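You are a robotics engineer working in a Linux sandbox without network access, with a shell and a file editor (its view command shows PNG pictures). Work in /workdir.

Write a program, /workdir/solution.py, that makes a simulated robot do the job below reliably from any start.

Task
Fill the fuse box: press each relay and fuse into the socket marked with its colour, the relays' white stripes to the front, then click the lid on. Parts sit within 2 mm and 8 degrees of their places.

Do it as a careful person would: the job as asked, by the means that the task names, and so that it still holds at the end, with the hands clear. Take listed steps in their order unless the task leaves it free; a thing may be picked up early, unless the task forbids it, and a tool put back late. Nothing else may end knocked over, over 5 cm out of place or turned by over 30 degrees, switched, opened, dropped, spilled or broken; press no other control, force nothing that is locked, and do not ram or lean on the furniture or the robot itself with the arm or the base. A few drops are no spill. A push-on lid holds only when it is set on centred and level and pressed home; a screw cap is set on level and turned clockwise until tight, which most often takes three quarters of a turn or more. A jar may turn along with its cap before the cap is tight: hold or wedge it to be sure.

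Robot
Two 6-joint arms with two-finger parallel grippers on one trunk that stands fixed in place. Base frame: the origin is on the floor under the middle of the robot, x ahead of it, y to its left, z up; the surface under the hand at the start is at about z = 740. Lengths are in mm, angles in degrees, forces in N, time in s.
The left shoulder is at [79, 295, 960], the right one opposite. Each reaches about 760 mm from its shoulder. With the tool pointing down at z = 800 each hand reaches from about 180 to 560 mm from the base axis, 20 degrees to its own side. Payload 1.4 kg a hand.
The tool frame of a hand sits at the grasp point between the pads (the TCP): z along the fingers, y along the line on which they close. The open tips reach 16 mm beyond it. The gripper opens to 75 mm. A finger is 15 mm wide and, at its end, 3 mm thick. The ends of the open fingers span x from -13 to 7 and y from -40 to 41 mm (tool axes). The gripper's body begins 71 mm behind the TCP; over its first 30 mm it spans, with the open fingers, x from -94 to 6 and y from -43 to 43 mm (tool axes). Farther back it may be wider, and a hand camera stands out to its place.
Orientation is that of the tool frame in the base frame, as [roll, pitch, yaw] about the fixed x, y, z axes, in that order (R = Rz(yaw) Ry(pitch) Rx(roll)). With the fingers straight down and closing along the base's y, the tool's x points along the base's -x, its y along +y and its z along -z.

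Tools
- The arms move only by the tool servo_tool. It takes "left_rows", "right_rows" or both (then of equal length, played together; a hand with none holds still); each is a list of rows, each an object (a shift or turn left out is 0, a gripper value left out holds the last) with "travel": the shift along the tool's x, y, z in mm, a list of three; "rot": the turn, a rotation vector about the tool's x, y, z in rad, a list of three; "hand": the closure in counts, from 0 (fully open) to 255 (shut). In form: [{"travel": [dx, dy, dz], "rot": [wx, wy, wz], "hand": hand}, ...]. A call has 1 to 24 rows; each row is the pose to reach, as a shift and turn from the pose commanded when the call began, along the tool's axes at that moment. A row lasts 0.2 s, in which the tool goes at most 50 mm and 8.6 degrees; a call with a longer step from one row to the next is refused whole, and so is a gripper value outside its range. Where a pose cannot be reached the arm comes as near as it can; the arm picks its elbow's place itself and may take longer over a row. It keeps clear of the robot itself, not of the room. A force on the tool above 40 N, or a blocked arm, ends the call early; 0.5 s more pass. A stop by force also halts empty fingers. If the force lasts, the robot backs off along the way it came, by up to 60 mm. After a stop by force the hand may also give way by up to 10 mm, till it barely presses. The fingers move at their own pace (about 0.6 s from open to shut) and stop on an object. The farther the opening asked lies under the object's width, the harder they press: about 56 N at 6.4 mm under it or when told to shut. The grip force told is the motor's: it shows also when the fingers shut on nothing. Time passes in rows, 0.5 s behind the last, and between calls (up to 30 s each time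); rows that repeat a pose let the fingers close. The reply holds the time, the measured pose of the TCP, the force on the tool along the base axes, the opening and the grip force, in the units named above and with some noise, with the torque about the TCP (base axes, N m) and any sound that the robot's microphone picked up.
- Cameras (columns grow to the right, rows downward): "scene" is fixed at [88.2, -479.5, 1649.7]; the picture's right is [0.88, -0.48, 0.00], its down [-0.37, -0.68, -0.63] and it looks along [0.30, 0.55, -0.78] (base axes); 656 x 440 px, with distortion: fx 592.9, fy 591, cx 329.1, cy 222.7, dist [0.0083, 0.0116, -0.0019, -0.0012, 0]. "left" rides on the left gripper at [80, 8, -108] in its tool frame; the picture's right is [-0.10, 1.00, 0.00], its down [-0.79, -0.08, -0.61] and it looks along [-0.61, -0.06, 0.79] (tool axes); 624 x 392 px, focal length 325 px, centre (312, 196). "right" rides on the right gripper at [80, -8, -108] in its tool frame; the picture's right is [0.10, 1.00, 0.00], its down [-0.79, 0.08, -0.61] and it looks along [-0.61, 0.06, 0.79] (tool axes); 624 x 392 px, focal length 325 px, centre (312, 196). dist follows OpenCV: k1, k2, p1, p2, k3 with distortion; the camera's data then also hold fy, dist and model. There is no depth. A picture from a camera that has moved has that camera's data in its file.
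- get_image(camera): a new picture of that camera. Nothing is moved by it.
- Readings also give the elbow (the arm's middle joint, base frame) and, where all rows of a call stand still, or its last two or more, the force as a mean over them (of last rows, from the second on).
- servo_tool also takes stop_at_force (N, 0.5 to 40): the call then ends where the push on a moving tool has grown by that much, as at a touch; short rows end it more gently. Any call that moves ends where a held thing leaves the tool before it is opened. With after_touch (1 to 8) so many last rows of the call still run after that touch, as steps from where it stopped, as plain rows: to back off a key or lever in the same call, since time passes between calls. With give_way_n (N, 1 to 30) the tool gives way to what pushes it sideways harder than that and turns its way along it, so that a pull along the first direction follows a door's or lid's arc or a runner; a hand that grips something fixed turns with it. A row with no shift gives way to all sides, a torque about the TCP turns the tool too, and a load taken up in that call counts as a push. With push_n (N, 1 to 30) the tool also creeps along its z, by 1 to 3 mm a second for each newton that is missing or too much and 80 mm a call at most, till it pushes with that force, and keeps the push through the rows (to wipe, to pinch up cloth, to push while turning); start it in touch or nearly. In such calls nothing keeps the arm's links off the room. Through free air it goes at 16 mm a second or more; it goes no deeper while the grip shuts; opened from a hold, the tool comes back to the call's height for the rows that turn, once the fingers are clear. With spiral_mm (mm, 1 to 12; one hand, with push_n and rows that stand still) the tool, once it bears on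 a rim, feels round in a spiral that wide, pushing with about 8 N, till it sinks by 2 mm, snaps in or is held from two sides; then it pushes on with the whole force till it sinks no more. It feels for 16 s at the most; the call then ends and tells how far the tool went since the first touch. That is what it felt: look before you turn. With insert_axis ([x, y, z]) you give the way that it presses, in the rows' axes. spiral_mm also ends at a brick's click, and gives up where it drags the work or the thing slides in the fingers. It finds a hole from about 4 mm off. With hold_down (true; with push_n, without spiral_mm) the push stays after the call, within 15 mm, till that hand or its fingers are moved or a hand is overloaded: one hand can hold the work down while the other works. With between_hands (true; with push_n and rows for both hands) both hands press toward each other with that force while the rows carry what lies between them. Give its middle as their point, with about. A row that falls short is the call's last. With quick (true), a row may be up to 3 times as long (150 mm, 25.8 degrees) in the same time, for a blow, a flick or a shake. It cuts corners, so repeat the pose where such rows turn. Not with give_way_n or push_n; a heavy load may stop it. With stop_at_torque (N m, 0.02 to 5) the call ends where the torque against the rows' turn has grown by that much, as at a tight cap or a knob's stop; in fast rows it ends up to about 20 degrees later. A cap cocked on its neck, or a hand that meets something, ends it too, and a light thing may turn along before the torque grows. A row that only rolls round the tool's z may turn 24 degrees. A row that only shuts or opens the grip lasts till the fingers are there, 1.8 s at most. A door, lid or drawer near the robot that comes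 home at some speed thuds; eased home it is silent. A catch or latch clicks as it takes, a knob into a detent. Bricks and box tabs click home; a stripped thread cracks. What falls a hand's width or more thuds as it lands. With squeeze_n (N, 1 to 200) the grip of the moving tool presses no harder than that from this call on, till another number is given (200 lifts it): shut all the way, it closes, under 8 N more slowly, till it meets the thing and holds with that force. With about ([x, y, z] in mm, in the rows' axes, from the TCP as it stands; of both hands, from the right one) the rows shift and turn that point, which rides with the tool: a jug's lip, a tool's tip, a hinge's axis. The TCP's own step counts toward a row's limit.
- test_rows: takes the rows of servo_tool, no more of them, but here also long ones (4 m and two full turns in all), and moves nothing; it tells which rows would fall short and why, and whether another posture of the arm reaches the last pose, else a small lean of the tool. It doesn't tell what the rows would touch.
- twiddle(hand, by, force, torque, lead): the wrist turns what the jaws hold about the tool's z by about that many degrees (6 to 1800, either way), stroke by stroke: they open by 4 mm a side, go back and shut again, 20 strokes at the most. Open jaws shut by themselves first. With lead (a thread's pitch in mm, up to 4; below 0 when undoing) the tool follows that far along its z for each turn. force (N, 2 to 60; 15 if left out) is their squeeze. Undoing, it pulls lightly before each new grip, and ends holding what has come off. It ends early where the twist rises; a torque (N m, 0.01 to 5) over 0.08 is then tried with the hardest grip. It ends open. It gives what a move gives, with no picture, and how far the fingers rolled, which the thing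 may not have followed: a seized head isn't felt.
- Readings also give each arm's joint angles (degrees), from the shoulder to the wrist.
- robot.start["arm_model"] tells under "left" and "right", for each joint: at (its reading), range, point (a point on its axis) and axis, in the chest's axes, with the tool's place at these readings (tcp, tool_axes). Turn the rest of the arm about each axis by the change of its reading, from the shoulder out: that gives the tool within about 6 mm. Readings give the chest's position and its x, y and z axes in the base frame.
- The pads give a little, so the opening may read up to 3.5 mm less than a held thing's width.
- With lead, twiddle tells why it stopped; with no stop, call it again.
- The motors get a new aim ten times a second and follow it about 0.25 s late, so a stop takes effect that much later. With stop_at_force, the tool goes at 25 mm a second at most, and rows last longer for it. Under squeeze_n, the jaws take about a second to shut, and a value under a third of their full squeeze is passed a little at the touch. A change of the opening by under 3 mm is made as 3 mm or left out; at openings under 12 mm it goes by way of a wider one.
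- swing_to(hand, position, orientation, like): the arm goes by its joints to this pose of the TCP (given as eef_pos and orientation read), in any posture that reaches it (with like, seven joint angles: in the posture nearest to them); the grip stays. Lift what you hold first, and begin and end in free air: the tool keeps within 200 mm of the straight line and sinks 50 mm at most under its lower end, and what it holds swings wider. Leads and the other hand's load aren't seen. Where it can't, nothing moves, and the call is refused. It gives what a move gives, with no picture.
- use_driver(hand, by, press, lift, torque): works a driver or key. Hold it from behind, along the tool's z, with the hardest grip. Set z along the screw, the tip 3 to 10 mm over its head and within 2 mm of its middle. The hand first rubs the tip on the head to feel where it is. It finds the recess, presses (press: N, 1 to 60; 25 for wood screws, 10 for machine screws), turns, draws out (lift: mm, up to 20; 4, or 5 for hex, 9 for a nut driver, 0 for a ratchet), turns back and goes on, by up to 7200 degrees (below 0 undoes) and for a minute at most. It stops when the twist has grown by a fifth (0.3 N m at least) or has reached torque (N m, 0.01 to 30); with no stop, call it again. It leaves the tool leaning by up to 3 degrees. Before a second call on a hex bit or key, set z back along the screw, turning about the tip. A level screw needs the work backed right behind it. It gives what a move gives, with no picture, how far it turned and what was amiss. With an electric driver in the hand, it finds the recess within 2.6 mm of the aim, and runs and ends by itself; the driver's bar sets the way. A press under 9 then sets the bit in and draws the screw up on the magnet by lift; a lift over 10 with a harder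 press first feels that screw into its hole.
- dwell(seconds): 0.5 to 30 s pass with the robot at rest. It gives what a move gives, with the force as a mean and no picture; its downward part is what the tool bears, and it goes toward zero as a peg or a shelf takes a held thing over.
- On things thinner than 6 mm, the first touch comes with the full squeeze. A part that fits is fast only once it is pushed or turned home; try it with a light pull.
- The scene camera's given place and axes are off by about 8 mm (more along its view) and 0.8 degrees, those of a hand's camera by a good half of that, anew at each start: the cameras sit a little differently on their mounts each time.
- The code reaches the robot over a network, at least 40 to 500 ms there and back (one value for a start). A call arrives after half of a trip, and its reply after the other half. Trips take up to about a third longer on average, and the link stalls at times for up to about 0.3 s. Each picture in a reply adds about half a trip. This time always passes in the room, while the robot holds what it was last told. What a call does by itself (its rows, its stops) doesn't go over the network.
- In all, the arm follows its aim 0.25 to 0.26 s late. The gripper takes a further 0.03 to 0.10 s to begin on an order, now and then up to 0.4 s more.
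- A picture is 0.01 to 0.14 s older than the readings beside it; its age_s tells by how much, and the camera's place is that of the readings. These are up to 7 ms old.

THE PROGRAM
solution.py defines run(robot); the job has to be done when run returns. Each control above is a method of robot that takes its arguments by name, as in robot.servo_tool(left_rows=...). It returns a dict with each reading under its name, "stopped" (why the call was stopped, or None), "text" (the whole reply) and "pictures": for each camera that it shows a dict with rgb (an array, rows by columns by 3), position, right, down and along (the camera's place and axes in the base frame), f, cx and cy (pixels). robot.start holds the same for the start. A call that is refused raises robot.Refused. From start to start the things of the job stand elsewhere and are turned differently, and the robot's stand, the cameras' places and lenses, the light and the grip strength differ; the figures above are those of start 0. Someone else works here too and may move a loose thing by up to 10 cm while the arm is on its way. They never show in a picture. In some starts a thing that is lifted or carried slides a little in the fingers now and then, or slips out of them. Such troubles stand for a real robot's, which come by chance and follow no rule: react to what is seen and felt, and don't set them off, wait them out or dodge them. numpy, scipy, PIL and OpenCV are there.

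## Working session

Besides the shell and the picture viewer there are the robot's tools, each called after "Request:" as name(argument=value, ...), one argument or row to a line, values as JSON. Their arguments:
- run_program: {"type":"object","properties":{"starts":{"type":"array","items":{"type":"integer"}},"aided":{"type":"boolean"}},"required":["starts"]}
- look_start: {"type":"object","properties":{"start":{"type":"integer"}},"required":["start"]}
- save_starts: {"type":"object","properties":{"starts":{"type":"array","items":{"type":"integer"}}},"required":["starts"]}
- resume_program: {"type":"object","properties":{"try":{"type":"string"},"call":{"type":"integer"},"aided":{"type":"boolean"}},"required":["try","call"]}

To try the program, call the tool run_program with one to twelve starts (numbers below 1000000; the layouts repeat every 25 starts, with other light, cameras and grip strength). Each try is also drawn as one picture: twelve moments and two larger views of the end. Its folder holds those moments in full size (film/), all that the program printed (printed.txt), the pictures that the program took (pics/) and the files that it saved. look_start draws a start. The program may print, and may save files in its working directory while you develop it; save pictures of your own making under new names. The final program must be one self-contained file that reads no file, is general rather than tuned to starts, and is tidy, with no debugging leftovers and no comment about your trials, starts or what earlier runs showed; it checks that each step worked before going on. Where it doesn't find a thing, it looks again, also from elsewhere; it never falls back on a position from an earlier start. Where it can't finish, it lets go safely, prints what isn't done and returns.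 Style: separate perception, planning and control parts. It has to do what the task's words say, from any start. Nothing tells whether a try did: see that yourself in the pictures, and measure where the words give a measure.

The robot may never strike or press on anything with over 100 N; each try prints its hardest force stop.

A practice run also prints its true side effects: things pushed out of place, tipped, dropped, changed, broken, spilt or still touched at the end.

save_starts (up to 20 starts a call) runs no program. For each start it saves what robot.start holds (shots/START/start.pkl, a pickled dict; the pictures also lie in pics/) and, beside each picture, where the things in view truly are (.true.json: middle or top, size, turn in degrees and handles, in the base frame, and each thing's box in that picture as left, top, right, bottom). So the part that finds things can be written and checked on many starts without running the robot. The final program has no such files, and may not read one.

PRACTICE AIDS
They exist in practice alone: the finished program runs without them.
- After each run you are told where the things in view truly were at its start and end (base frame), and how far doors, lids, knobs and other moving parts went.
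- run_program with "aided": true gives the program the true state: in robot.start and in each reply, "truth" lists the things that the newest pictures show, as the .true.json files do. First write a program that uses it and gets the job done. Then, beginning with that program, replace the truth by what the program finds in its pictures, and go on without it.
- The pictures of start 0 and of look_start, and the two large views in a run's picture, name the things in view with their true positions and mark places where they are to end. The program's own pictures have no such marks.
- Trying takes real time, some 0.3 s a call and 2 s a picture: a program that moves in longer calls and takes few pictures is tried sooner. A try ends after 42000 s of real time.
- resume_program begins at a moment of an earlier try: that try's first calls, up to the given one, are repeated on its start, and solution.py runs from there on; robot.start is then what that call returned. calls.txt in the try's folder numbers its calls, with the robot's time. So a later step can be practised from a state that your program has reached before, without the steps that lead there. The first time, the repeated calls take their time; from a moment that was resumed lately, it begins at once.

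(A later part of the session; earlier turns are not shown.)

```bash
cd /workdir && cat src/a_geometry.py src/b_shapes.py
```

```text
"""Fill a fuse box with relays and fuses, then click its lid on."""
import cv2
import numpy as np
from scipy.ndimage import maximum_filter
from scipy.spatial.transform import Rotation

# ======================================================================================
# Geometry. Lengths are in mm, angles in degrees; a pose is a 4x4 matrix.
# A thing's own frame has x to its rear, y to its left and z up.
# ======================================================================================

X, Y, Z = np.eye(3)
POINTING_DOWN = np.diag([-1.0, 1.0, -1.0])


def pose(place=(0, 0, 0), turn=np.eye(3)):
    matrix = np.eye(4)
    matrix[:3, :3], matrix[:3, 3] = turn, place
    return matrix


def turn_about(vector):
    return Rotation.from_rotvec(vector, degrees=True).as_matrix()


def turn_vector(matrix):
    return Rotation.from_matrix(matrix[:3, :3]).as_rotvec(degrees=True)


def inverse(matrix):
    back = matrix[:3, :3].T
    return pose(-back @ matrix[:3, 3], back)


def apply(matrix, points):
    return np.asarray(points, float) @ matrix[:3, :3].T + matrix[:3, 3]


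def shifted(matrix, shift):
    """The same pose, moved along the base axes."""
    return pose(shift) @ matrix


def level_pose(place, yaw):
    return pose(place, turn_about(Z * yaw))


def yaw_of(matrix):
    return np.degrees(np.arctan2(matrix[1, 0] - matrix[0, 1], matrix[0, 0] + matrix[1, 1]))


def difference(first, second):
    """Shift and turn vector, along the base axes, that lead from one pose to another."""
    return second[:3, 3] - first[:3, 3], turn_vector(second[:3, :3] @ first[:3, :3].T)


def unit(vectors):
    return vectors / (np.linalg.norm(vectors, axis=-1, keepdims=True) + 1e-9)


def hand_pose(place, yaw, lean):
    """The tool with its fingers down, leaning forward by lean, and its camera toward the front."""
    return pose(place, turn_about(Z * yaw) @ turn_about(-Y * lean) @ POINTING_DOWN)


def between(first, second, share):
    shift, turn = difference(first, second)
    return pose(first[:3, 3] + share * shift, turn_about(share * turn) @ first[:3, :3])


# ======================================================================================
# Perception: what the things look like
# ======================================================================================

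BENCH_Z = 740.0
PAINT = {
    "orange": (240, 115, 35), "yellow": (235, 200, 30), "green": (35, 175, 75),
    "red": (215, 30, 35), "blue": (35, 105, 220), "purple": (115, 55, 175),
    "grey": (150, 150, 150), "black": (45, 45, 45), "white": (230, 230, 230),
    "wood": (160, 134, 96), "holder": (108, 108, 108), "box": (58, 58, 58),
    "socket": (112, 112, 116), "handle": (60, 60, 64), "print": (170, 170, 170),
    "some fuse": (220, 110, 35), "some relay": (110, 105, 115), "clear": (146, 128, 104),
}
BRIGHTER = np.ones(3) / np.sqrt(3)
ANY_CONTRAST = np.zeros(3)
CORNER_SIGNS = np.array([(a, b, c) for a in (-1, 1) for b in (-1, 1) for c in (-1, 1)])


def contrast_of(colour):
    """The direction in colour space in which a paint stands out from dull surroundings."""
    chroma = np.array(PAINT[colour], float) - np.mean(PAINT[colour])
    if colour == "clear":
        return unit(np.array([-1.0, 0.0, 1.0]))
    if colour.startswith("some") or np.linalg.norm(chroma) < 50:
        return ANY_CONTRAST
    return unit(chroma)


class Block:
    """A box with rounded edges, set in its shape's frame by a pose.

    creases: edges between two seen faces show too. joined: the top (1) or bottom (-1) edges don't show.
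    """

    def __init__(self, place, size, colour, radius=0.0, creases=False, joined=0, weight=1.0):
        self.pose = pose(place)
        self.half = np.array(size, float) / 2
        self.colour, self.radius, self.creases, self.joined, self.weight = colour, radius, creases, joined, weight

    def corners(self, margin=0.0):
        return apply(self.pose, CORNER_SIGNS * (self.half + margin))

    def faces(self, eye):
        """Outline and paint of each face that is turned to the eye."""
        local = apply(inverse(self.pose), eye)
        for axis in range(3):
            if abs(local[axis]) > self.half[axis]:
                side = CORNER_SIGNS[:, axis] == np.sign(local[axis])
                shade = 0.65 + 0.35 * abs(self.pose[2, axis])
                yield self.corners()[side][[0, 1, 3, 2]], np.array(PAINT[self.colour]) * shade

    def lines(self, eye):
        """The edges seen from the eye: ends, outward direction, radius, contrast, weight."""
        local, core = apply(inverse(self.pose), eye), self.half - self.radius
        for along in range(3):
            a, b = (along + 1) % 3, (along + 2) % 3
            for signs in ((-1, -1), (-1, 1), (1, -1), (1, 1)):
                seen = [s * local[k] > self.half[k] for s, k in zip(signs, (a, b))]
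                out = np.zeros(3)
                out[[a, b]] = signs
                if not any(seen) or (all(seen) and not self.creases) or out[2] * self.joined > 0:
                    continue
                reach = np.eye(3)[along] * core[along]
                ends = apply(self.pose, [out * core - reach, out * core + reach])
                contrast = ANY_CONTRAST if all(seen) else contrast_of(self.colour)
                yield ends, self.pose[:3, :3] @ out, self.radius, contrast, self.weight

    def hides(self, eye, points, margin):
        """Which points lie behind this block, grown by the margin."""
        back = inverse(self.pose)
        start = apply(back, eye)
        ray = apply(back, points) - start + 1e-9
        low, high = (-self.half - margin - start) / ray, (self.half + margin - start) / ray
        enter, leave = np.minimum(low, high).max(1), np.maximum(low, high).min(1)
        return (enter < leave) & (leave > 0) & (enter < 1 - (2 * margin + 2) / np.linalg.norm(ray, axis=1))


class Mark:
    """A printed rectangle on a face; sides names its clean edges: front, rear, left, right."""

    def __init__(self, place, size, colour, sides="frlr", weight=1.0):
        self.pose = pose(place)
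        self.half = np.array([size[0], size[1], 0.0]) / 2
        self.colour, self.sides, self.weight = colour, sides, weight

    def faces(self, eye):
        if apply(inverse(self.pose), eye)[2] > 0:
            yield apply(self.pose, CORNER_SIGNS[[0, 2, 6, 4]] * self.half), np.array(PAINT[self.colour])

    def lines(self, eye):
        if unit(apply(inverse(self.pose), eye))[2] < 0.1:
            return
        for flag, out, along in zip(self.sides, (-X, X, Y, -Y), (Y, Y, X, X)):
            if flag != "-":
                ends = apply(self.pose, [(out - along) * self.half, (out + along) * self.half])
                yield ends, self.pose[:3, :3] @ out, 0.0, BRIGHTER, self.weight


def placed(pieces, where):
    """Fresh pieces of a part, moved to their place in a larger shape."""
    for piece in pieces:
        piece.pose = where @ piece.pose
    return pieces


class Relay:
    """A part's origin is the middle of its body's underside; its pins reach below that."""
    name, colours = "relay", ("black", "grey", "purple")
    length, width, height, pins = 28.0, 28.0, 26.0, 12.0

    @staticmethod
    def pieces(colour, close=False):
        return [Block((0, 0, 13), (27.8, 27.8, 26), colour, radius=1.5),
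                Mark((-9.7, 0, 26), (5.35, 22.4), "white"),
                Mark((5, 0, 26), (12, 17), "print" if colour == "grey" else "socket", sides="----")]


class Fuse:
    name, colours = "fuse", ("yellow", "green", "orange", "red", "blue")
    length, width, height, pins = 30.0, 9.0, 22.0, 12.0

    @staticmethod
    def pieces(colour, close=False):
        return [Block((0, 0, 9.25), (28.4, 8.1, 18.5), colour, radius=0.5, joined=1),
                Block((0, 0, 20.1), (29.9, 9.2, 3.2), "some fuse", radius=0.5, creases=close, joined=0 if close else -1)]


HOLDER_HEIGHT = 20.0
HOLDER_SIZE = {Relay: (104, 160), Fuse: (106, 170)}
HOLDER_SLOTS = {Relay: [(-29, 58), (-29, 0), (-29, -58), (29, 29), (29, -29)],
                Fuse: [(x, y) for x in (-29, 29) for y in (69, 23, -23, -69)]}
BOX_HEIGHT = 36.0
SOCKETS = {Relay: [(31.5, 100.0 - 50 * i) for i in range(5)],
           Fuse: [(-22.55, 30.48 * (3.5 - i)) for i in range(8)]}
LABEL_X = {Relay: 4.4, Fuse: -44.7}


def holder_pieces(kind):
    """A holder's origin is the middle of its top."""
    return [Block((0, 0, -HOLDER_HEIGHT / 2), (*HOLDER_SIZE[kind], HOLDER_HEIGHT), "holder", creases=True)]


def box_pieces():
    """The box's origin is the middle of its printed top."""
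    pieces = [Block((-1, 0, -BOX_HEIGHT / 2), (116, 254, BOX_HEIGHT), "box", weight=0)]
    for x, y in SOCKETS[Fuse]:
        pieces += [Mark((x, y, 0), (31.3, 11.5), "socket", sides="-rlr"),
                   Mark((LABEL_X[Fuse], y, 0), (10.4, 24.5), "some fuse")]
    for x, y in SOCKETS[Relay]:
        pieces += [Mark((x, y, 0), (30.6, 30.6), "socket", sides="-rlr"),
                   Mark((14.1, y, 0), (4.2, 22.5), "white"),
                   Mark((LABEL_X[Relay], y, 0), (10.9, 40.6), "print", sides="f-lr", weight=0.5)]
    return pieces



LID_HEIGHT = 45.0
HANDLE = np.array([15.5, 66.0, 21.7])


def lid_pieces():
    """The lid's origin is the middle of its clear top, under the handle."""
    return [Block((0, 0, -LID_HEIGHT / 2), (125.3, 266, LID_HEIGHT), "clear", radius=2.0, weight=0.5),
            Block((0, 0, HANDLE[2] / 2), HANDLE, "handle", radius=2.0)]
```

```bash
cd /workdir && cat src/c_vision.py src/d_camera.py
```

```text
# ======================================================================================
# Perception: finding a shape in a picture and fitting its pose
# ======================================================================================

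def colour_balance(picture):
    """Gains for red, green and blue that give the bench its usual colour."""
    rgb = picture["rgb"].reshape(-1, 3).astype(float)
    red, green, blue = rgb.T
    wood = (red > 1.07 * green) & (green > 1.12 * blue) & (red < 2.3 * blue) & (red > 60)
    return np.array(PAINT["wood"]) / np.median(rgb[wood], axis=0) if wood.mean() > 0.02 else np.ones(3)


class View:
    """One picture. told is the camera's pose by the readings; covered marks useless pixels."""

    def __init__(self, picture, balance=np.ones(3)):
        self.rgb = np.minimum(picture["rgb"] * balance, 255 * balance.min()).astype(np.float32)
        self.focal = np.array([picture["f"], picture.get("fy", picture["f"])])
        self.centre = np.array([picture["cx"], picture["cy"]]) - 0.5
        self.distortion = np.array(picture.get("dist", np.zeros(5)), float)
        axes = np.array([picture["right"], picture["down"], picture["along"]]).T
        self.told = pose(picture["position"], Rotation.from_matrix(axes).as_matrix())
        self.covered = np.zeros(self.rgb.shape[:2], np.uint8)

    def pixels(self, points):
        """Where points given in the camera's frame show."""
        flat = points[..., :2] / np.maximum(points[..., 2:], 1e-3)
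        if self.distortion.any():
            k1, k2, p1, p2, k3 = self.distortion
            x, y = np.clip(flat[..., 0], -2, 2), np.clip(flat[..., 1], -2, 2)
            r2 = x * x + y * y
            gain = 1 + r2 * (k1 + r2 * (k2 + r2 * k3))
            flat = np.stack([x * gain + 2 * p1 * x * y + p2 * (r2 + 2 * x * x),
                             y * gain + 2 * p2 * x * y + p1 * (r2 + 2 * y * y)], -1)
        return np.clip(flat * self.focal + self.centre, -5000, 5000)

    def colours(self, pixels, image=None):
        """The picture's values at a two-dimensional array of pixels."""
        image = self.rgb if image is None else image
        return cv2.remap(image, pixels.astype(np.float32), None, cv2.INTER_CUBIC, borderMode=cv2.BORDER_REPLICATE)

    def usable(self, pixels):
        rows, columns = self.covered.shape
        u, v = np.round(pixels[..., 0]).astype(int), np.round(pixels[..., 1]).astype(int)
        inside = (u >= 3) & (u < columns - 3) & (v >= 3) & (v < rows - 3)
        return inside & (self.covered[np.clip(v, 0, rows - 1), np.clip(u, 0, columns - 1)] == 0)

    def cover(self, points, margin=3):
        """Mark the hull of points in the camera's frame as useless."""
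        hull = cv2.convexHull(np.round(self.pixels(points)).astype(np.int32))
        cv2.fillConvexPoly(self.covered, hull, 1)
        cv2.polylines(self.covered, [hull], True, 1, 2 * margin + 1)


class EdgePoints:
    """Points along the edges of a shape that show in a view."""
    SPACING = 3.0

    def __init__(self, view, pieces, seen):
        eye = inverse(seen)[:3, 3]
        rows = []
        for owner, piece in enumerate(pieces):
            for ends, out, radius, contrast, weight in piece.lines(eye) if piece.weight else ():
                length = np.linalg.norm(np.diff(view.pixels(apply(seen, ends)), axis=0))
                if length < 4:
                    continue
                count = int(min((length - 4) / self.SPACING + 1, 60))
                share = (2 + (length - 4) * (np.arange(count) + 0.5) / count) / length
                points = ends[0] + share[:, None] * (ends[1] - ends[0])
                along = unit(ends[1] - ends[0])
                across = unit(np.cross(along, ends[0] - eye))
                across *= np.sign(across @ out)
                rest = np.r_[across, along, contrast, weight, owner]
                rows.append(np.c_[points + radius * across, np.tile(rest, (count, 1))])
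        table = np.vstack(rows) if rows else np.zeros((0, 14))
        in_camera = apply(seen, table[:, :3])
        keep = view.usable(view.pixels(in_camera)) & (in_camera[:, 2] > 20)
        for owner, piece in enumerate(pieces):
            if isinstance(piece, Block):
                keep &= ~piece.hides(eye, table[:, :3], 1.0) | (table[:, 13] == owner) | self.rests_on(piece, table)
        table = table[keep]
        self.points, self.across, self.along = table[:, :3], table[:, 3:6], table[:, 6:9]
        self.contrast, self.weight, self.owner = table[:, 9:12], table[:, 12], table[:, 13].astype(int)

    @staticmethod
    def rests_on(block, table):
        return apply(inverse(block.pose), table[:, :3])[:, 2] > block.half[2] - 0.7

    def normals(self, view, seen):
        """Each point's pixel and the outward direction there."""
        at = view.pixels(apply(seen, self.points))
        normal = unit(view.pixels(apply(seen, self.points + 0.1 * self.along)) - at)[:, ::-1] * (1, -1)
        outward = view.pixels(apply(seen, self.points + 0.1 * self.across)) - at
        return at, normal * np.sign((outward * normal).sum(1))[:, None]

    def search(self, view, seen, reach):
        """For each point: the nearby edge in the picture, its normal, and how clear it is."""
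        at, normal = self.normals(view, seen)
        tangent = normal[:, ::-1] * (1, -1)
        steps = np.arange(-2 * reach - 4, 2 * reach + 5) / 2
        line = at[:, None] + steps[None, :, None] * normal[:, None]
        profile = sum(view.colours(line + side * tangent[:, None]) for side in (-1.5, -0.5, 0.5, 1.5)) / 4
        slope = (profile[:, :-4] + profile[:, 1:-3] - profile[:, 3:-1] - profile[:, 4:]) / 3
        steps = steps[2:-2]
        directed = self.contrast.any(1)[:, None]
        response = np.where(directed, np.einsum("nsc,nc->ns", slope, self.contrast), np.linalg.norm(slope, axis=2))
        middle = response[:, 1:-1]
        peak = (middle >= response[:, :-2]) & (middle > response[:, 2:]) & (middle > 0)
        merit = peak * np.sqrt(np.maximum(middle, 0)) * np.exp(-0.5 * (steps[1:-1] / (0.8 * reach)) ** 2)
        best, each = merit.argmax(1) + 1, np.arange(len(at))
        before, top, after = (response[each, best + k] for k in (-1, 0, 1))
        offset = steps[best] + 0.25 * (before - after) / np.minimum(before - 2 * top + after, -1e-6)
        clear = np.clip((top - 2.5) / 8, 0, 1) * (merit.max(1) > 0)
        return at + np.clip(offset, -reach - 1, reach + 1)[:, None] * normal, normal, clear


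class Fit:
    """A shape's pose in the camera's frame, fitted to the edges in a view.

    freedom is how far the pose may be off the guess along and about the shape's x, y and z.
    support is the share of edge points that were found, count how many that is.
    """
    SCATTER = 1.0

    def __init__(self, view, pieces, guess, freedom, reaches=(7, 5, 3, 2, 2)):
        self.seen, self.support, self.count = guess, 0.0, 0
        stiffness = np.diag(1 / np.array(freedom, float) ** 2)
        for reach in reaches:
            self.edges = EdgePoints(view, pieces, self.seen)
            if len(self.edges.points) < 6:
                self.support, self.count = 0.0, 0
                return
            targets, normals, clear = self.edges.search(view, self.seen, reach)
            for tolerance in (reach, reach / 2, reach / 3.5):
                errors = self.step(view, targets, normals, clear, tolerance, guess, stiffness)
            self.found = (np.abs(errors) < 0.9) & (clear > 0.15)
            self.support, self.count = self.found.mean(), int(self.found.sum())
        self.errors = errors

    def step(self, view, targets, normals, clear, tolerance, guess, stiffness):
        points = self.edges.points
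        in_camera = apply(self.seen, points)
        errors = ((targets - view.pixels(in_camera)) * normals).sum(1)
        scaled = normals * view.focal / in_camera[:, 2:]
        push = np.c_[scaled, -(scaled * in_camera[:, :2]).sum(1) / in_camera[:, 2]] @ self.seen[:3, :3]
        jacobian = np.c_[push, np.cross(points, push) * np.pi / 180]
        weights = self.edges.weight * clear / (1 + (errors / tolerance) ** 2) ** 2 / self.SCATTER ** 2
        off = inverse(guess) @ self.seen
        self.information = jacobian.T @ (jacobian * weights[:, None]) + stiffness
        pull = jacobian.T @ (errors * weights) - stiffness @ np.r_[off[:3, 3], turn_vector(off)]
        change = np.linalg.solve(self.information, pull)
        self.seen = self.seen @ pose(change[:3], turn_about(change[3:]))
        return errors - jacobian @ change


def likely_poses(view, pieces, guess, span, turns=((0, 0, 0),), count=4):
    """The poses, shifted by up to span along the shape's axes, at which most of its edges meet contrast."""
    smooth = cv2.GaussianBlur(view.rgb, (0, 0), 1.5)
    slopes = [cv2.Sobel(smooth, cv2.CV_32F, 1 - k, k, scale=1 / 8) for k in (0, 1)]
    peaks = []
    for turn in turns:
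        seen = guess @ pose(turn=turn_about(turn))
        edges = EdgePoints(view, pieces, seen)
        if len(edges.points) < 6:
            continue
        some = slice(None, None, len(edges.points) // 150 + 1)
        step = max(3.5 * np.median(apply(seen, edges.points)[:, 2]) / view.focal[0], max(span) / 12)
        grid = np.stack(np.meshgrid(*(np.arange(-(s // step), s // step + 1) * step for s in span), indexing="ij"), -1)
        pixels = view.pixels(apply(seen, edges.points[some]) + (grid.reshape(-1, 1, 3) @ guess[:3, :3].T))
        normal, contrast = edges.normals(view, seen)[1][some], edges.contrast[some]
        slope = -sum(view.colours(pixels, slopes[k]) * normal[:, k:k + 1] for k in (0, 1))
        response = np.where(contrast.any(1), (slope * contrast).sum(2), np.linalg.norm(slope, axis=2))
        scores = np.sqrt(np.clip(response, 0, 16)).mean(1).reshape(grid.shape[:3])
        for at in map(tuple, np.argwhere(scores == maximum_filter(scores, 3))):
            peaks.append((scores[at], guess @ pose(grid[at], turn_about(turn))))
    return [place for _, place in sorted(peaks, key=lambda peak: -peak[0])[:count]]


def best_of(fits):
    return max(fits, key=lambda fit: fit.count * fit.support ** 2, default=None)


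def align(view, pieces, guess, span, freedom, turns=((0, 0, 0),), enough=0.88):
    """Fit a shape at a guess; where that fails, at the likeliest poses around it."""
    fit = Fit(view, pieces, guess, freedom)
    if fit.support >= enough:
        return fit
    return best_of([fit] + [Fit(view, pieces, start, freedom) for start in likely_poses(view, pieces, guess, span, turns)])


def tint(rgb):
    """A colour without its brightness."""
    rgb = np.asarray(rgb, np.float32) + 4
    return rgb / rgb.sum(-1, keepdims=True)


def shades(image):
    """How much like wood, how grey and how bright each pixel is; shadows change only the last."""
    near = [np.exp(-((tint(image) - tint(PAINT[name])) ** 2).sum(-1) / 0.065 ** 2) for name in ("wood", "white")]
    return 100 * np.dstack([*near, 0.6 * np.log(image.max(2) + 20.0)]).astype(np.float32)


def draw_flat(pieces, eye, half, cell):
    """A shape on the bench as it shows from the eye on the level plane through its origin."""
    fine = 3
    size = (2 * np.array(half) + 1) * fine
    canvas = np.full((*size, 3), PAINT["wood"], np.uint8)
    order = sorted(pieces, key=lambda piece: (piece.pose[2, 3] + piece.half[2] > 1,
                                              isinstance(piece, Mark), -np.linalg.norm(piece.pose[:3, 3] - eye)))
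    for piece in order:
        for outline, paint in piece.faces(eye):
            flat = eye[:2] + (outline[:, :2] - eye[:2]) * (eye[2] / (eye[2] - outline[:, 2:]))
            corners = (flat / cell * fine + (size - 1) / 2)[:, ::-1]
            cv2.fillConvexPoly(canvas, np.round(corners * 16).astype(np.int32), paint.tolist(), shift=4)
    return cv2.resize(shades(canvas), None, fx=1 / fine, fy=1 / fine, interpolation=cv2.INTER_AREA)


def likeness(image, valid, template):
    """Correlation of a template with the valid part of an image, lowered where little is valid."""
    def slide(picture, kernel):
        return cv2.matchTemplate(np.ascontiguousarray(picture), np.ascontiguousarray(kernel), cv2.TM_CCORR)

    ones = np.ones(template.shape[:2], np.float32)
    template = template - template.mean((0, 1))
    image = (image - image[valid > 0].mean(0)) * valid[..., None]
    count = slide(valid, ones) + 1e-3
    cross, image_spread = slide(image, template), slide((image ** 2).sum(2), ones)
    template_spread = slide(valid, (template ** 2).sum(2))
    for channel in range(image.shape[2]):
        image_sum, template_sum = slide(image[..., channel], ones), slide(valid, template[..., channel])
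        cross -= image_sum * template_sum / count
        image_spread -= image_sum ** 2 / count
        template_spread -= template_sum ** 2 / count
    score = cross / np.sqrt(np.maximum(image_spread, 30 * count) * np.maximum(template_spread, 30 * count))
    return score * np.sqrt(np.minimum(count / (0.6 * ones.size), 1))


def search_bench(view, camera, pieces, guess, span, turns, cell):
    """The likeliest level poses of a shape within span of a guess, tried at some turns; best first."""
    corners = np.vstack([piece.corners() for piece in pieces if isinstance(piece, Block)])
    half = np.ceil((np.abs(corners[:, :2]).max(0) + 14) / cell).astype(int)
    wide = half + int(np.ceil(span / cell))
    grid = np.dstack(np.meshgrid(*(np.arange(-n, n + 1) * cell for n in wide), [0.0], indexing="ij"))
    distance = np.linalg.norm(camera[:3, 3] - guess[:3, 3])
    smooth = cv2.GaussianBlur(shades(view.rgb), (0, 0), max(0.5 * cell * view.focal[0] / distance, 0.5))
    peaks = []
    for turn in turns:
        frame = guess @ level_pose((0, 0, 0), turn)
        in_camera = apply(inverse(camera) @ frame, grid)
        pixels = view.pixels(in_camera)
        valid = (view.usable(pixels) & (in_camera[..., 2] > 20)).astype(np.float32)
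        if valid.sum() < 100:
            continue
        template = draw_flat(pieces, apply(inverse(frame), camera[:3, 3]), half, cell)
        scores = likeness(view.colours(pixels, smooth), valid, cv2.GaussianBlur(template, (0, 0), 0.6))
        for at in np.argwhere((scores == cv2.dilate(scores, np.ones((5, 5)))) & (scores > 0.3)):
            peaks.append((scores[tuple(at)], frame @ pose((*((at - wide + half) * cell), 0))))
    return [place for _, place in sorted(peaks, key=lambda peak: -peak[0])]


def locate(view, camera, pieces, guess, span, turns, cell=3.0):
    """The best fit of a level shape near a guess, or None."""
    freedom = (15, 15, 15, 4, 4, 6)
    fit = best_of(Fit(view, pieces, inverse(camera) @ place, freedom, reaches=(12, 9, 7, 5, 3, 2, 2))
                  for place in search_bench(view, camera, pieces, guess, span, turns, cell)[:6])
    return fit and align(view, pieces, fit.seen, (15, 15, 15), freedom)


# ======================================================================================
# Perception: the hand's own place in its camera
# ======================================================================================

# A finger's outline in the tool frame, y counted outward from its pad: down its back, round the tip, up its far edge.
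FINGER_OUTLINE = np.array([(6.1, 20.8, -43.5), (6.0, 7.7, -11.6), (5.8, 3.0, 15.3), (6.5, 0.3, 16.0),
                           (-5.0, 0.1, 16.1), (-18.0, 0.2, 2.1), (-36.5, 1.4, -18.9)])
FINGER_BACKS = [[(6.5, 0, 16), (6, 3, 16), (6, 7.7, -11.6), (6, 0, -11.6)],
                [(6, 0, -11.6), (6, 7.7, -11.6), (6, 25, -52), (6, 25, -66), (6, 0, -66)]]
FINGER_PAD = [(6.5, 0, 16), (-5, 0, 16), (-18, 0, 2), (-65, 1, -50), (6, 0, -66)]
CROSSBAR = [(10, -75, -61), (10, 75, -61), (10, 75, -100), (10, -75, -100)]


class Edge:
    """A single edge of an outline."""
    weight = 1.0

    def __init__(self, ends, out):
        self.ends, self.out = ends, out

    def lines(self, eye):
        yield self.ends, self.out, 0.0, ANY_CONTRAST, self.weight


def on_finger(points, sign, gap):
    return (np.array(points, float) + Y * gap / 2) * (1, sign, 1)


def fit_fingers(view, mount, gap):
    """The tool frame as the camera really sees it, found from the outline of the fingers."""
    pieces = []
    for sign in (-1, 1):
        outline = on_finger(FINGER_OUTLINE, sign, gap)
        pieces += [Edge(outline[i:i + 2], out) for i, out in enumerate([sign * Y] * 2 + [X + Z] + [-sign * Y] * 3)]
    return align(view, pieces, inverse(mount), (14, 14, 16), (5, 5, 5, 0.01, 0.01, 0.01), enough=1.1)


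def cover_hand(view, mount, gap, pads=True):
    """Mask the gripper in a view; without the pads, what lies between them stays in sight."""
    view.covered[:] = 0
    seen = inverse(mount)
    view.cover(apply(seen, CROSSBAR))
    for sign in (-1, 1):
        for outline in FINGER_BACKS + [FINGER_PAD] * pads:
            view.cover(apply(seen, on_finger(outline, sign, gap)), margin=3 * pads)
```

```bash
cd /workdir && cat src/e_colours.py src/f_things.py
```

```text
# ======================================================================================
# Perception: colours
# ======================================================================================

HUES = {"red": 0, "orange": 22, "yellow": 51, "green": 131, "blue": 216, "purple": 268}


def patch(view, seen, middle, size):
    """The colours on a rectangle or in a box of a shape; None where much of it is out of sight."""
    grid = np.stack(np.meshgrid(*(np.linspace(-s / 2, s / 2, 15 if s else 1) for s in size)), -1).reshape(-1, 3)
    pixels = view.pixels(apply(seen, grid + middle))
    usable = view.usable(pixels)
    return np.maximum(view.colours(pixels[None])[0][usable], 0) if usable.mean() > 0.8 else None


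def purity(colours):
    return np.ptp(colours, axis=-1) / (colours.max(-1) + 40)


def hue(colours):
    red, green, blue = np.moveaxis(colours, -1, 0)
    return np.degrees(np.arctan2(np.sqrt(3) * (green - blue), 2 * red - green - blue))


def hue_gap(colours, name):
    return np.abs((hue(colours) - HUES[name] + 180) % 360 - 180)


def vivid(colours):
    """A patch's colour where lettering and glare wash it out least."""
    return np.median(colours[np.argsort(-purity(colours))[:len(colours) // 5]], axis=0)


def brightness(colours):
    return colours @ (0.3, 0.59, 0.11)


def name_colour(kind, colours, middle_grey=0.0):
    """Which of a kind's colours a lettered patch has; a brightness between them tells grey from black."""
    colour = vivid(colours)
    name = min((name for name in kind.colours if name in HUES), key=lambda name: hue_gap(colour, name))
    if kind is Relay and (purity(colour) < 0.14 or hue_gap(colour, name) > 35):
        return "grey" if np.percentile(brightness(colours), 10) > middle_grey else "black"
    return name


def label_colour(view, seen, kind, y):
    """The colour that the box's label asks for at the socket at y."""
    middle = LABEL_X[kind], y, 0
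    if kind is Relay:
        label, plate = patch(view, seen, middle, (7, 36, 0)), patch(view, seen, (SOCKETS[kind][0][0], y, 0), (26, 26, 0))
        return None if label is None or plate is None else name_colour(kind, label, 0.97 * np.median(plate))
    label, number = patch(view, seen, middle, (5, 20, 0)), patch(view, seen, middle, (5, 10, 0))
    if label is None or number is None:
        return None
    name = name_colour(kind, label)
    # In bright light orange pales toward yellow, but its number is white where yellow's is black.
    lighter = 100 * (brightness(number).mean() / brightness(label).mean() - 1)
    return "orange" if name == "yellow" and hue(vivid(label)) - lighter < 46 else name


def part_colour(view, seen, kind):
    """The colour of an upright part: a relay's by its top, against its white stripe, a fuse's by its shaded side."""
    if kind is Relay:
        top = patch(view, seen, (0, 0, kind.height), (24, 24, 0))
        return None if top is None else name_colour(kind, top, 0.32 * np.percentile(brightness(top), 92))
    side = patch(view, seen, (-14.2, 0, 9), (0, 5, 14))
    return None if side is None else name_colour(kind, side)


# ======================================================================================
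# Perception: what stands where
# ======================================================================================

LOOSE_RISE = 8.0
ALL_TURNS = np.arange(-49, 50, 7)


class Seat:
    """A socket or a holder's slot.

    label is the colour that a socket asks for, holds that of the part in it, rise how far that part is above home.
    """

    def __init__(self, thing, kind, place, holds=None):
        self.thing, self.kind, self.place = thing, kind, place
        self.label, self.holds, self.rise = None, holds, 0.0

    def __str__(self):
        return f"{self.kind.name} socket {SOCKETS[self.kind].index(self.place) + 1} ({self.label})"

    @property
    def done(self):
        return self.holds is not None and self.holds == self.label and not self.rise

    def local(self, rise=None):
        return pose((*self.place, self.rise if rise is None else rise))

    def pose(self, arm, rise=None):
        return self.thing.pose(arm) @ self.local(rise)


class Thing:
    """Something that stands level. Each arm keeps its own sighting: the pose, and its sag at that time."""

    def __init__(self, name, body, expected):
        self.name, self.body, self.latest = name, body, pose(expected)
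        self.seats, self.sightings = [], {}

    def pieces(self, without=None):
        parts = [placed(seat.kind.pieces(seat.holds), seat.local())
                 for seat in self.seats if seat.holds and seat is not without]
        return sum(parts, self.body())

    def pose(self, arm):
        return self.sightings[arm.side][0] if arm.side in self.sightings else self.latest

    def attend(self, arm):
        """Give the arm the sag that goes with its sighting."""
        if arm.side in self.sightings:
            arm.sag = self.sightings[arm.side][1].copy()

    def fit(self, arm, view, span=130.0, without=None):
        """Its fit in a view, at its last pose or else within span of that; None where it doesn't show."""
        pieces, guess = self.pieces(without), self.pose(arm)
        fit = align(view, pieces, inverse(arm.camera) @ guess, (14, 14, 14), (8, 8, 8, 2, 2, 2))
        if span and (fit.support < 0.85 or arm.side not in self.sightings):
            fit = best_of(filter(None, [fit, locate(view, arm.camera, pieces, guess, span, ALL_TURNS - yaw_of(guess))]))
        return fit if fit.support > 0.62 and fit.count > 60 else None

    def sight(self, arm, view, **options):
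        """Fit it in a view and keep the result."""
        fit = self.fit(arm, view, **options)
        if fit:
            arm.level_by(fit.seen)
            self.latest = arm.camera @ fit.seen
            self.sightings[arm.side] = self.latest, arm.sag.copy()
        return fit


def make_box():
    box = Thing("fuse box", box_pieces, (520, 40, BENCH_Z + BOX_HEIGHT))
    box.seats = [Seat(box, kind, place) for kind in (Relay, Fuse) for place in SOCKETS[kind]]
    return box


def make_holder(kind):
    holder = Thing(kind.name + " holder", lambda: holder_pieces(kind),
                   (440, 280 if kind is Relay else -230, BENCH_Z + HOLDER_HEIGHT))
    holder.seats = [Seat(holder, kind, place, "some " + kind.name) for place in HOLDER_SLOTS[kind]]
    return holder


def make_lid():
    return Thing("lid", lid_pieces, (590, 330, BENCH_Z + LID_HEIGHT))


def read_labels(box, view, fit):
    for seat in box.seats:
        seat.label = seat.label or label_colour(view, fit.seen, seat.kind, seat.place[1])
    return all(seat.label for seat in box.seats)


def read_slots(holder, view, fit):
    """Note which part is in each slot that shows; true once all are known."""
    for seat in holder.seats:
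        if seat.holds and seat.holds not in seat.kind.colours:
            seen = fit.seen @ seat.local()
            colour = part_colour(view, seen, seat.kind)
            if colour:
                there = Fit(view, seat.kind.pieces(colour), seen, (1, 1, 0.5, 1, 1, 2), reaches=(3, 2)).support > 0.6
                seat.holds = colour if there else None
    return all(seat.holds in (None, *seat.kind.colours) for seat in holder.seats)


class Load:
    """What a hand holds. grip is its pose in the tool frame; the pads leave it free along x and z and about y."""

    def __init__(self, pieces, width, grip):
        self.pieces, self.width = pieces, width
        pitch = turn_vector(grip[:3, :3] @ POINTING_DOWN)[1]
        self.first = self.grip = pose(grip[:3, 3] * (1, 0, 1), turn_about(Y * pitch) @ POINTING_DOWN)

    def track(self, arm, view):
        """Find it between the fingers, where it may have slid, and mask it in the view."""
        cover_hand(view, arm.mount, self.width + 1, pads=False)
        fit = align(view, self.pieces, inverse(arm.mount) @ self.first, (9, 0, 9), (1.5, 1, 1.5, 1, 3, 1),
                    turns=np.outer((0, -7, 7, -14, 14), Y), enough=0.82)
        if fit.support > 0.55:
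            self.grip = arm.mount @ fit.seen
        cover_hand(view, arm.mount, arm.gap)
        if self.pieces[0].colour != "clear":
            corners = self.pieces[0].corners()
            view.cover(apply(inverse(arm.mount) @ self.grip, np.r_[corners, corners * (0.8, 0.8, 1) - Z * Fuse.pins]))
        return fit

    def tool_for(self, place):
        return place @ inverse(self.grip)
```

```bash
cd /workdir && cat src/k_plan.py src/m_arm.py
```

```text
# ======================================================================================
# Planning
# ======================================================================================

TRAVEL_Z = 860.0
LEANS = (20, 24, 28, 32, 36)
ROOM = 36.0


def at_height(tool, z):
    return shifted(tool, Z * (z - tool[2, 3]))


def grasp_of(kind, lean):
    """The tool in a part's frame: the fingertips end a little above its underside."""
    return hand_pose((0, 0, 21.0 if kind is Relay else 20.5), 0, lean)


def lid_grasp(lean):
    """The tool in the lid's frame: the fingertips are on the ends of the handle."""
    return hand_pose((-5, 0, 19.5), 0, lean)


def room_at(arm, tools, height=TRAVEL_Z):
    """The least joint margin at these poses and on the way up from them."""
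    return min(arm.margin(each) for tool in tools for each in (tool, at_height(tool, height)))


def choose_lean(arm, places, grasp, leans=LEANS, height=TRAVEL_Z):
    """The most upright hand that has room at all the places, else the one with the most room; and that room."""
    options = []
    for lean in leans:
        room = room_at(arm, [place @ grasp(lean) for place in places], height)
        if room >= ROOM:
            return lean, room
        options.append((room, lean))
    return max(options)[::-1]


def viewpoint(arm, target, distance=300.0):
    """A pose from which a point shows clear of the fingers; None where the arm reaches none."""
    out = target - arm.linkage.points[0]
    ahead = arm.mount[:3, 3] + distance * turn_about(-Y * 21) @ Z
    for lean in (0, 10, 20, 30, 38):
        for share in (0, 0.5, 1):
            turn = hand_pose((0, 0, 0), share * np.degrees(np.arctan2(out[1], out[0])), lean)
            tool = shifted(turn, target - apply(turn, ahead))
            if tool[2, 3] >= TRAVEL_Z and arm.margin(tool) > 12:
                return tool
    return None


def search_targets(arm, near):
    """Points to look at for a thing: where it is expected, around there, then all the bench on that arm's side."""
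    side = 1 if arm.side == "left" else -1
    bench = [np.array([x, side * y, near[2]]) for x in (380, 560) for y in (0, 200, 400)]
    around = [near + shift for shift in (0 * X, 70 * side * Y, -50 * X, -70 * side * Y, 50 * X)]
    return around[:2] + sorted(around[2:] + bench, key=lambda point: np.linalg.norm(point - near))


class Carry:
    """One arm takes a part from a seat to a socket."""

    def __init__(self, arm, source, socket):
        self.arm, self.source, self.socket = arm, source, socket
        self.lean, self.room = choose_lean(arm, [source.pose(arm), socket.pose(arm, 0)],
                                           lambda lean: grasp_of(source.kind, lean))

    @property
    def ease(self):
        return min(self.room, ROOM) - 0.3 * self.lean


def best_carry(arms, source, socket):
    return max((Carry(arm, source, socket) for arm in arms), key=lambda carry: carry.ease)


def plan_part(arms, box, source, socket):
    """The carries that bring a part to its socket: one, or two by way of a free socket that both arms reach."""
    direct = best_carry(arms, source, socket)
    if direct.room >= ROOM - 6:
        return [direct]
    stops = [seat for seat in box.seats if seat.kind is socket.kind and not seat.holds and seat is not socket]
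    stops = sorted(stops, key=lambda seat: abs(seat.pose(arms[0])[1, 3]))[:2]
    routes = [[direct]] + [[best_carry(arms, source, stop), best_carry(arms, stop, socket)] for stop in stops]
    route = max(routes, key=lambda carries: min(carry.ease for carry in carries))
    return route if min(carry.room for carry in route) > 8 else None


def plan_next(arms, box, holders):
    """The next carry, or None. Parts that rest in the box come first, then those that must change hands."""
    for seat in box.seats:
        if seat.holds and not seat.done:
            sockets = [seat] if seat.holds == seat.label else \
                [other for other in box.seats if other.label == seat.holds and other.kind is seat.kind and not other.holds]
            carries = [best_carry(arms, seat, socket) for socket in sockets]
            return max(carries, key=lambda carry: (carry.room > 8, abs(carry.socket.pose(carry.arm)[1, 3])), default=None)
    for holder in holders:
        kind = holder.seats[0].kind
        sockets = [seat for seat in box.seats if seat.kind is kind and not seat.holds]
        for socket in sorted(sockets, key=lambda seat: -abs(seat.pose(arms[0])[1, 3] - holder.latest[1, 3])):
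            for source in holder.seats:
                route = source.holds == socket.label and plan_part(arms, box, source, socket)
                if route:
                    return route[0]
    return None


# ======================================================================================
# Control: one arm with its gripper and camera
# ======================================================================================

WRIST = np.array([-44.0, 0.0, -186.0])
FULL_GAP = 75.0


class Linkage:
    """The arm's joints, to tell which poses it reaches."""
    JOINTS = [0, 1, 3, 4, 5, 6]

    def __init__(self, start, side):
        model, chest = start["arm_model"][side], np.array(start["chest position"])
        self.rest, self.limits = np.array(model["at"])[self.JOINTS], np.array(model["range"])[self.JOINTS]
        self.points, self.axes = np.array(model["point"])[self.JOINTS] + chest, unit(np.array(model["axis"])[self.JOINTS])
        self.tool = pose(model["tcp"] + chest, Rotation.from_matrix(np.array(model["tool_axes"]).T).as_matrix())

    def forward(self, angles):
        """The tool's pose and how it changes with each joint."""
        chain, points, axes = np.eye(4), [], []
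        turns = turn_about(self.axes * (angles - self.rest)[:, None])
        for point, axis, turn in zip(self.points, self.axes, turns):
            points.append(apply(chain, point))
            axes.append(chain[:3, :3] @ axis)
            chain = chain @ pose(point - turn @ point, turn)
        tool = chain @ self.tool
        return tool, np.c_[np.radians(np.cross(axes, tool[:3, 3] - points)), axes].T

    def angles(self, goal):
        """Joint angles that reach a pose, or None."""
        angles, scale = self.rest.copy(), np.array([1, 1, 1, 3, 3, 3])
        for _ in range(30):
            tool, jacobian = self.forward(angles)
            error, jacobian = np.concatenate(difference(tool, goal)) * scale, jacobian * scale[:, None]
            if np.linalg.norm(error) < 0.05:
                return angles
            change = np.linalg.solve(jacobian.T @ jacobian + 0.01 * np.eye(6), jacobian.T @ error)
            angles += change * min(1, 25 / np.abs(change).max())
        return None

    def margin(self, goal):
        """Degrees left to the nearest joint limit at a pose; below 0 where it isn't reached."""
        angles = self.angles(goal)
        return -90.0 if angles is None else min((angles - self.limits[:, 0]).min(), (self.limits[:, 1] - angles).min())


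class Arm:
    """Poses here are believed ones: the readings, turned about the wrist by the sag seen in pictures."""

    def __init__(self, robot, side):
        self.robot, self.side = robot, side
        self.linkage = Linkage(robot.start, side)
        self.sag = 3.5 * Y
        self.take(robot.start)
        self.trim()
        picture = robot.start["pictures"][side]
        self.balance = colour_balance(picture)
        view = View(picture, self.balance)
        self.told_mount, self.mount_fits = inverse(self.read) @ view.told, []
        self.calibrate(view)

    def calibrate(self, view):
        """Find the camera's place on the hand; the best of the first few pictures counts."""
        self.mount_fits.append(fit_fingers(view, self.told_mount, self.gap))
        self.mount = inverse(best_of(self.mount_fits).seen)

    def take(self, reply):
        self.reply = reply
        turn = Rotation.from_euler("xyz", reply[self.side + "_orientation"], degrees=True).as_matrix()
        self.read = pose(reply[self.side + "_eef_pos"], turn)
        self.gap, self.force = reply[self.side + "_finger_gap"], np.array(reply[self.side + "_ft_force"])

    def heading(self, tool):
        """The turn about the vertical from the base's x to the arm's plane."""
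        out = apply(tool, WRIST) - self.linkage.points[0]
        return turn_about(Z * np.degrees(np.arctan2(out[1], out[0])))

    def sagged(self, tool, sign):
        wrist, turn = apply(tool, WRIST), turn_about(sign * self.heading(tool) @ self.sag)
        return pose(wrist - turn @ wrist, turn) @ tool

    @property
    def tool(self):
        return self.sagged(self.read, 1)

    @property
    def goal(self):
        return self.sagged(self.aim, 1)

    @property
    def camera(self):
        return self.tool @ self.mount

    def margin(self, goal):
        return self.linkage.margin(self.sagged(goal, -1))

    def level_by(self, seen):
        """Learn the sag from the seen pose of a thing that is known to be level."""
        for _ in range(2):
            up = (self.camera @ seen)[:3, 2]
            self.sag += self.heading(self.read).T @ np.degrees(np.cross(up, Z))

    def look(self):
        view = View(self.robot.get_image(camera=self.side)["pictures"][self.side], self.balance)
        if len(self.mount_fits) < 4 and self.gap > FULL_GAP - 2:
            self.calibrate(view)
        cover_hand(view, self.mount, self.gap)
        return view

    def trim(self):
        """Take the command's present lead over the readings as the one to keep."""
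        self.aim = self.read

    def play(self, goals, gap=None, **options):
        """Go through poses, a row each."""
        poses = [self.sagged(goal, -1) for goal in goals]
        for first in range(0, len(poses), 24):
            steps = [inverse(self.aim) @ row for row in poses[first:first + 24]]
            rows = [{"travel": step[:3, 3].tolist(), "rot": np.radians(turn_vector(step)).tolist()} for step in steps]
            if gap is not None:
                for row in rows:
                    row["hand"] = int(round(np.clip(254 * (1 - gap / FULL_GAP), 0, 255))) if gap else 255
            self.take(self.robot.servo_tool(**{self.side + "_rows": rows}, **options))
            self.aim = self.aim @ steps[-1]
            if self.reply["stopped"]:
                self.trim()
                break
        return self.reply

    def move(self, *goals, pace=35.0, gap=None, settle=1, **options):
        """Go in straight lines through the goals, at most pace mm a row, and ease into the last."""
        corners = [self.goal, *goals]
        lengths = [max(np.linalg.norm(shift) / pace, np.linalg.norm(turn) / 6.5, 1e-6)
                   for shift, turn in map(difference, corners, corners[1:])]
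        marks = np.r_[0, np.cumsum(lengths)]
        count = int(np.ceil(marks[-1])) + 2
        speeds = np.minimum(np.minimum(0.5 * np.arange(1, count + 1), 0.25 * 2.0 ** np.arange(count)[::-1]), 1)
        poses = []
        for way in np.cumsum(speeds) / speeds.sum() * marks[-1]:
            leg = min(np.searchsorted(marks, way), len(lengths)) - 1
            poses.append(between(corners[leg], corners[leg + 1], (way - marks[leg]) / lengths[leg]))
        return self.play(poses + poses[-1:] * settle, gap, **options)

    def grip(self, gap, **options):
        return self.play([self.goal] * 2, gap, **options)
```

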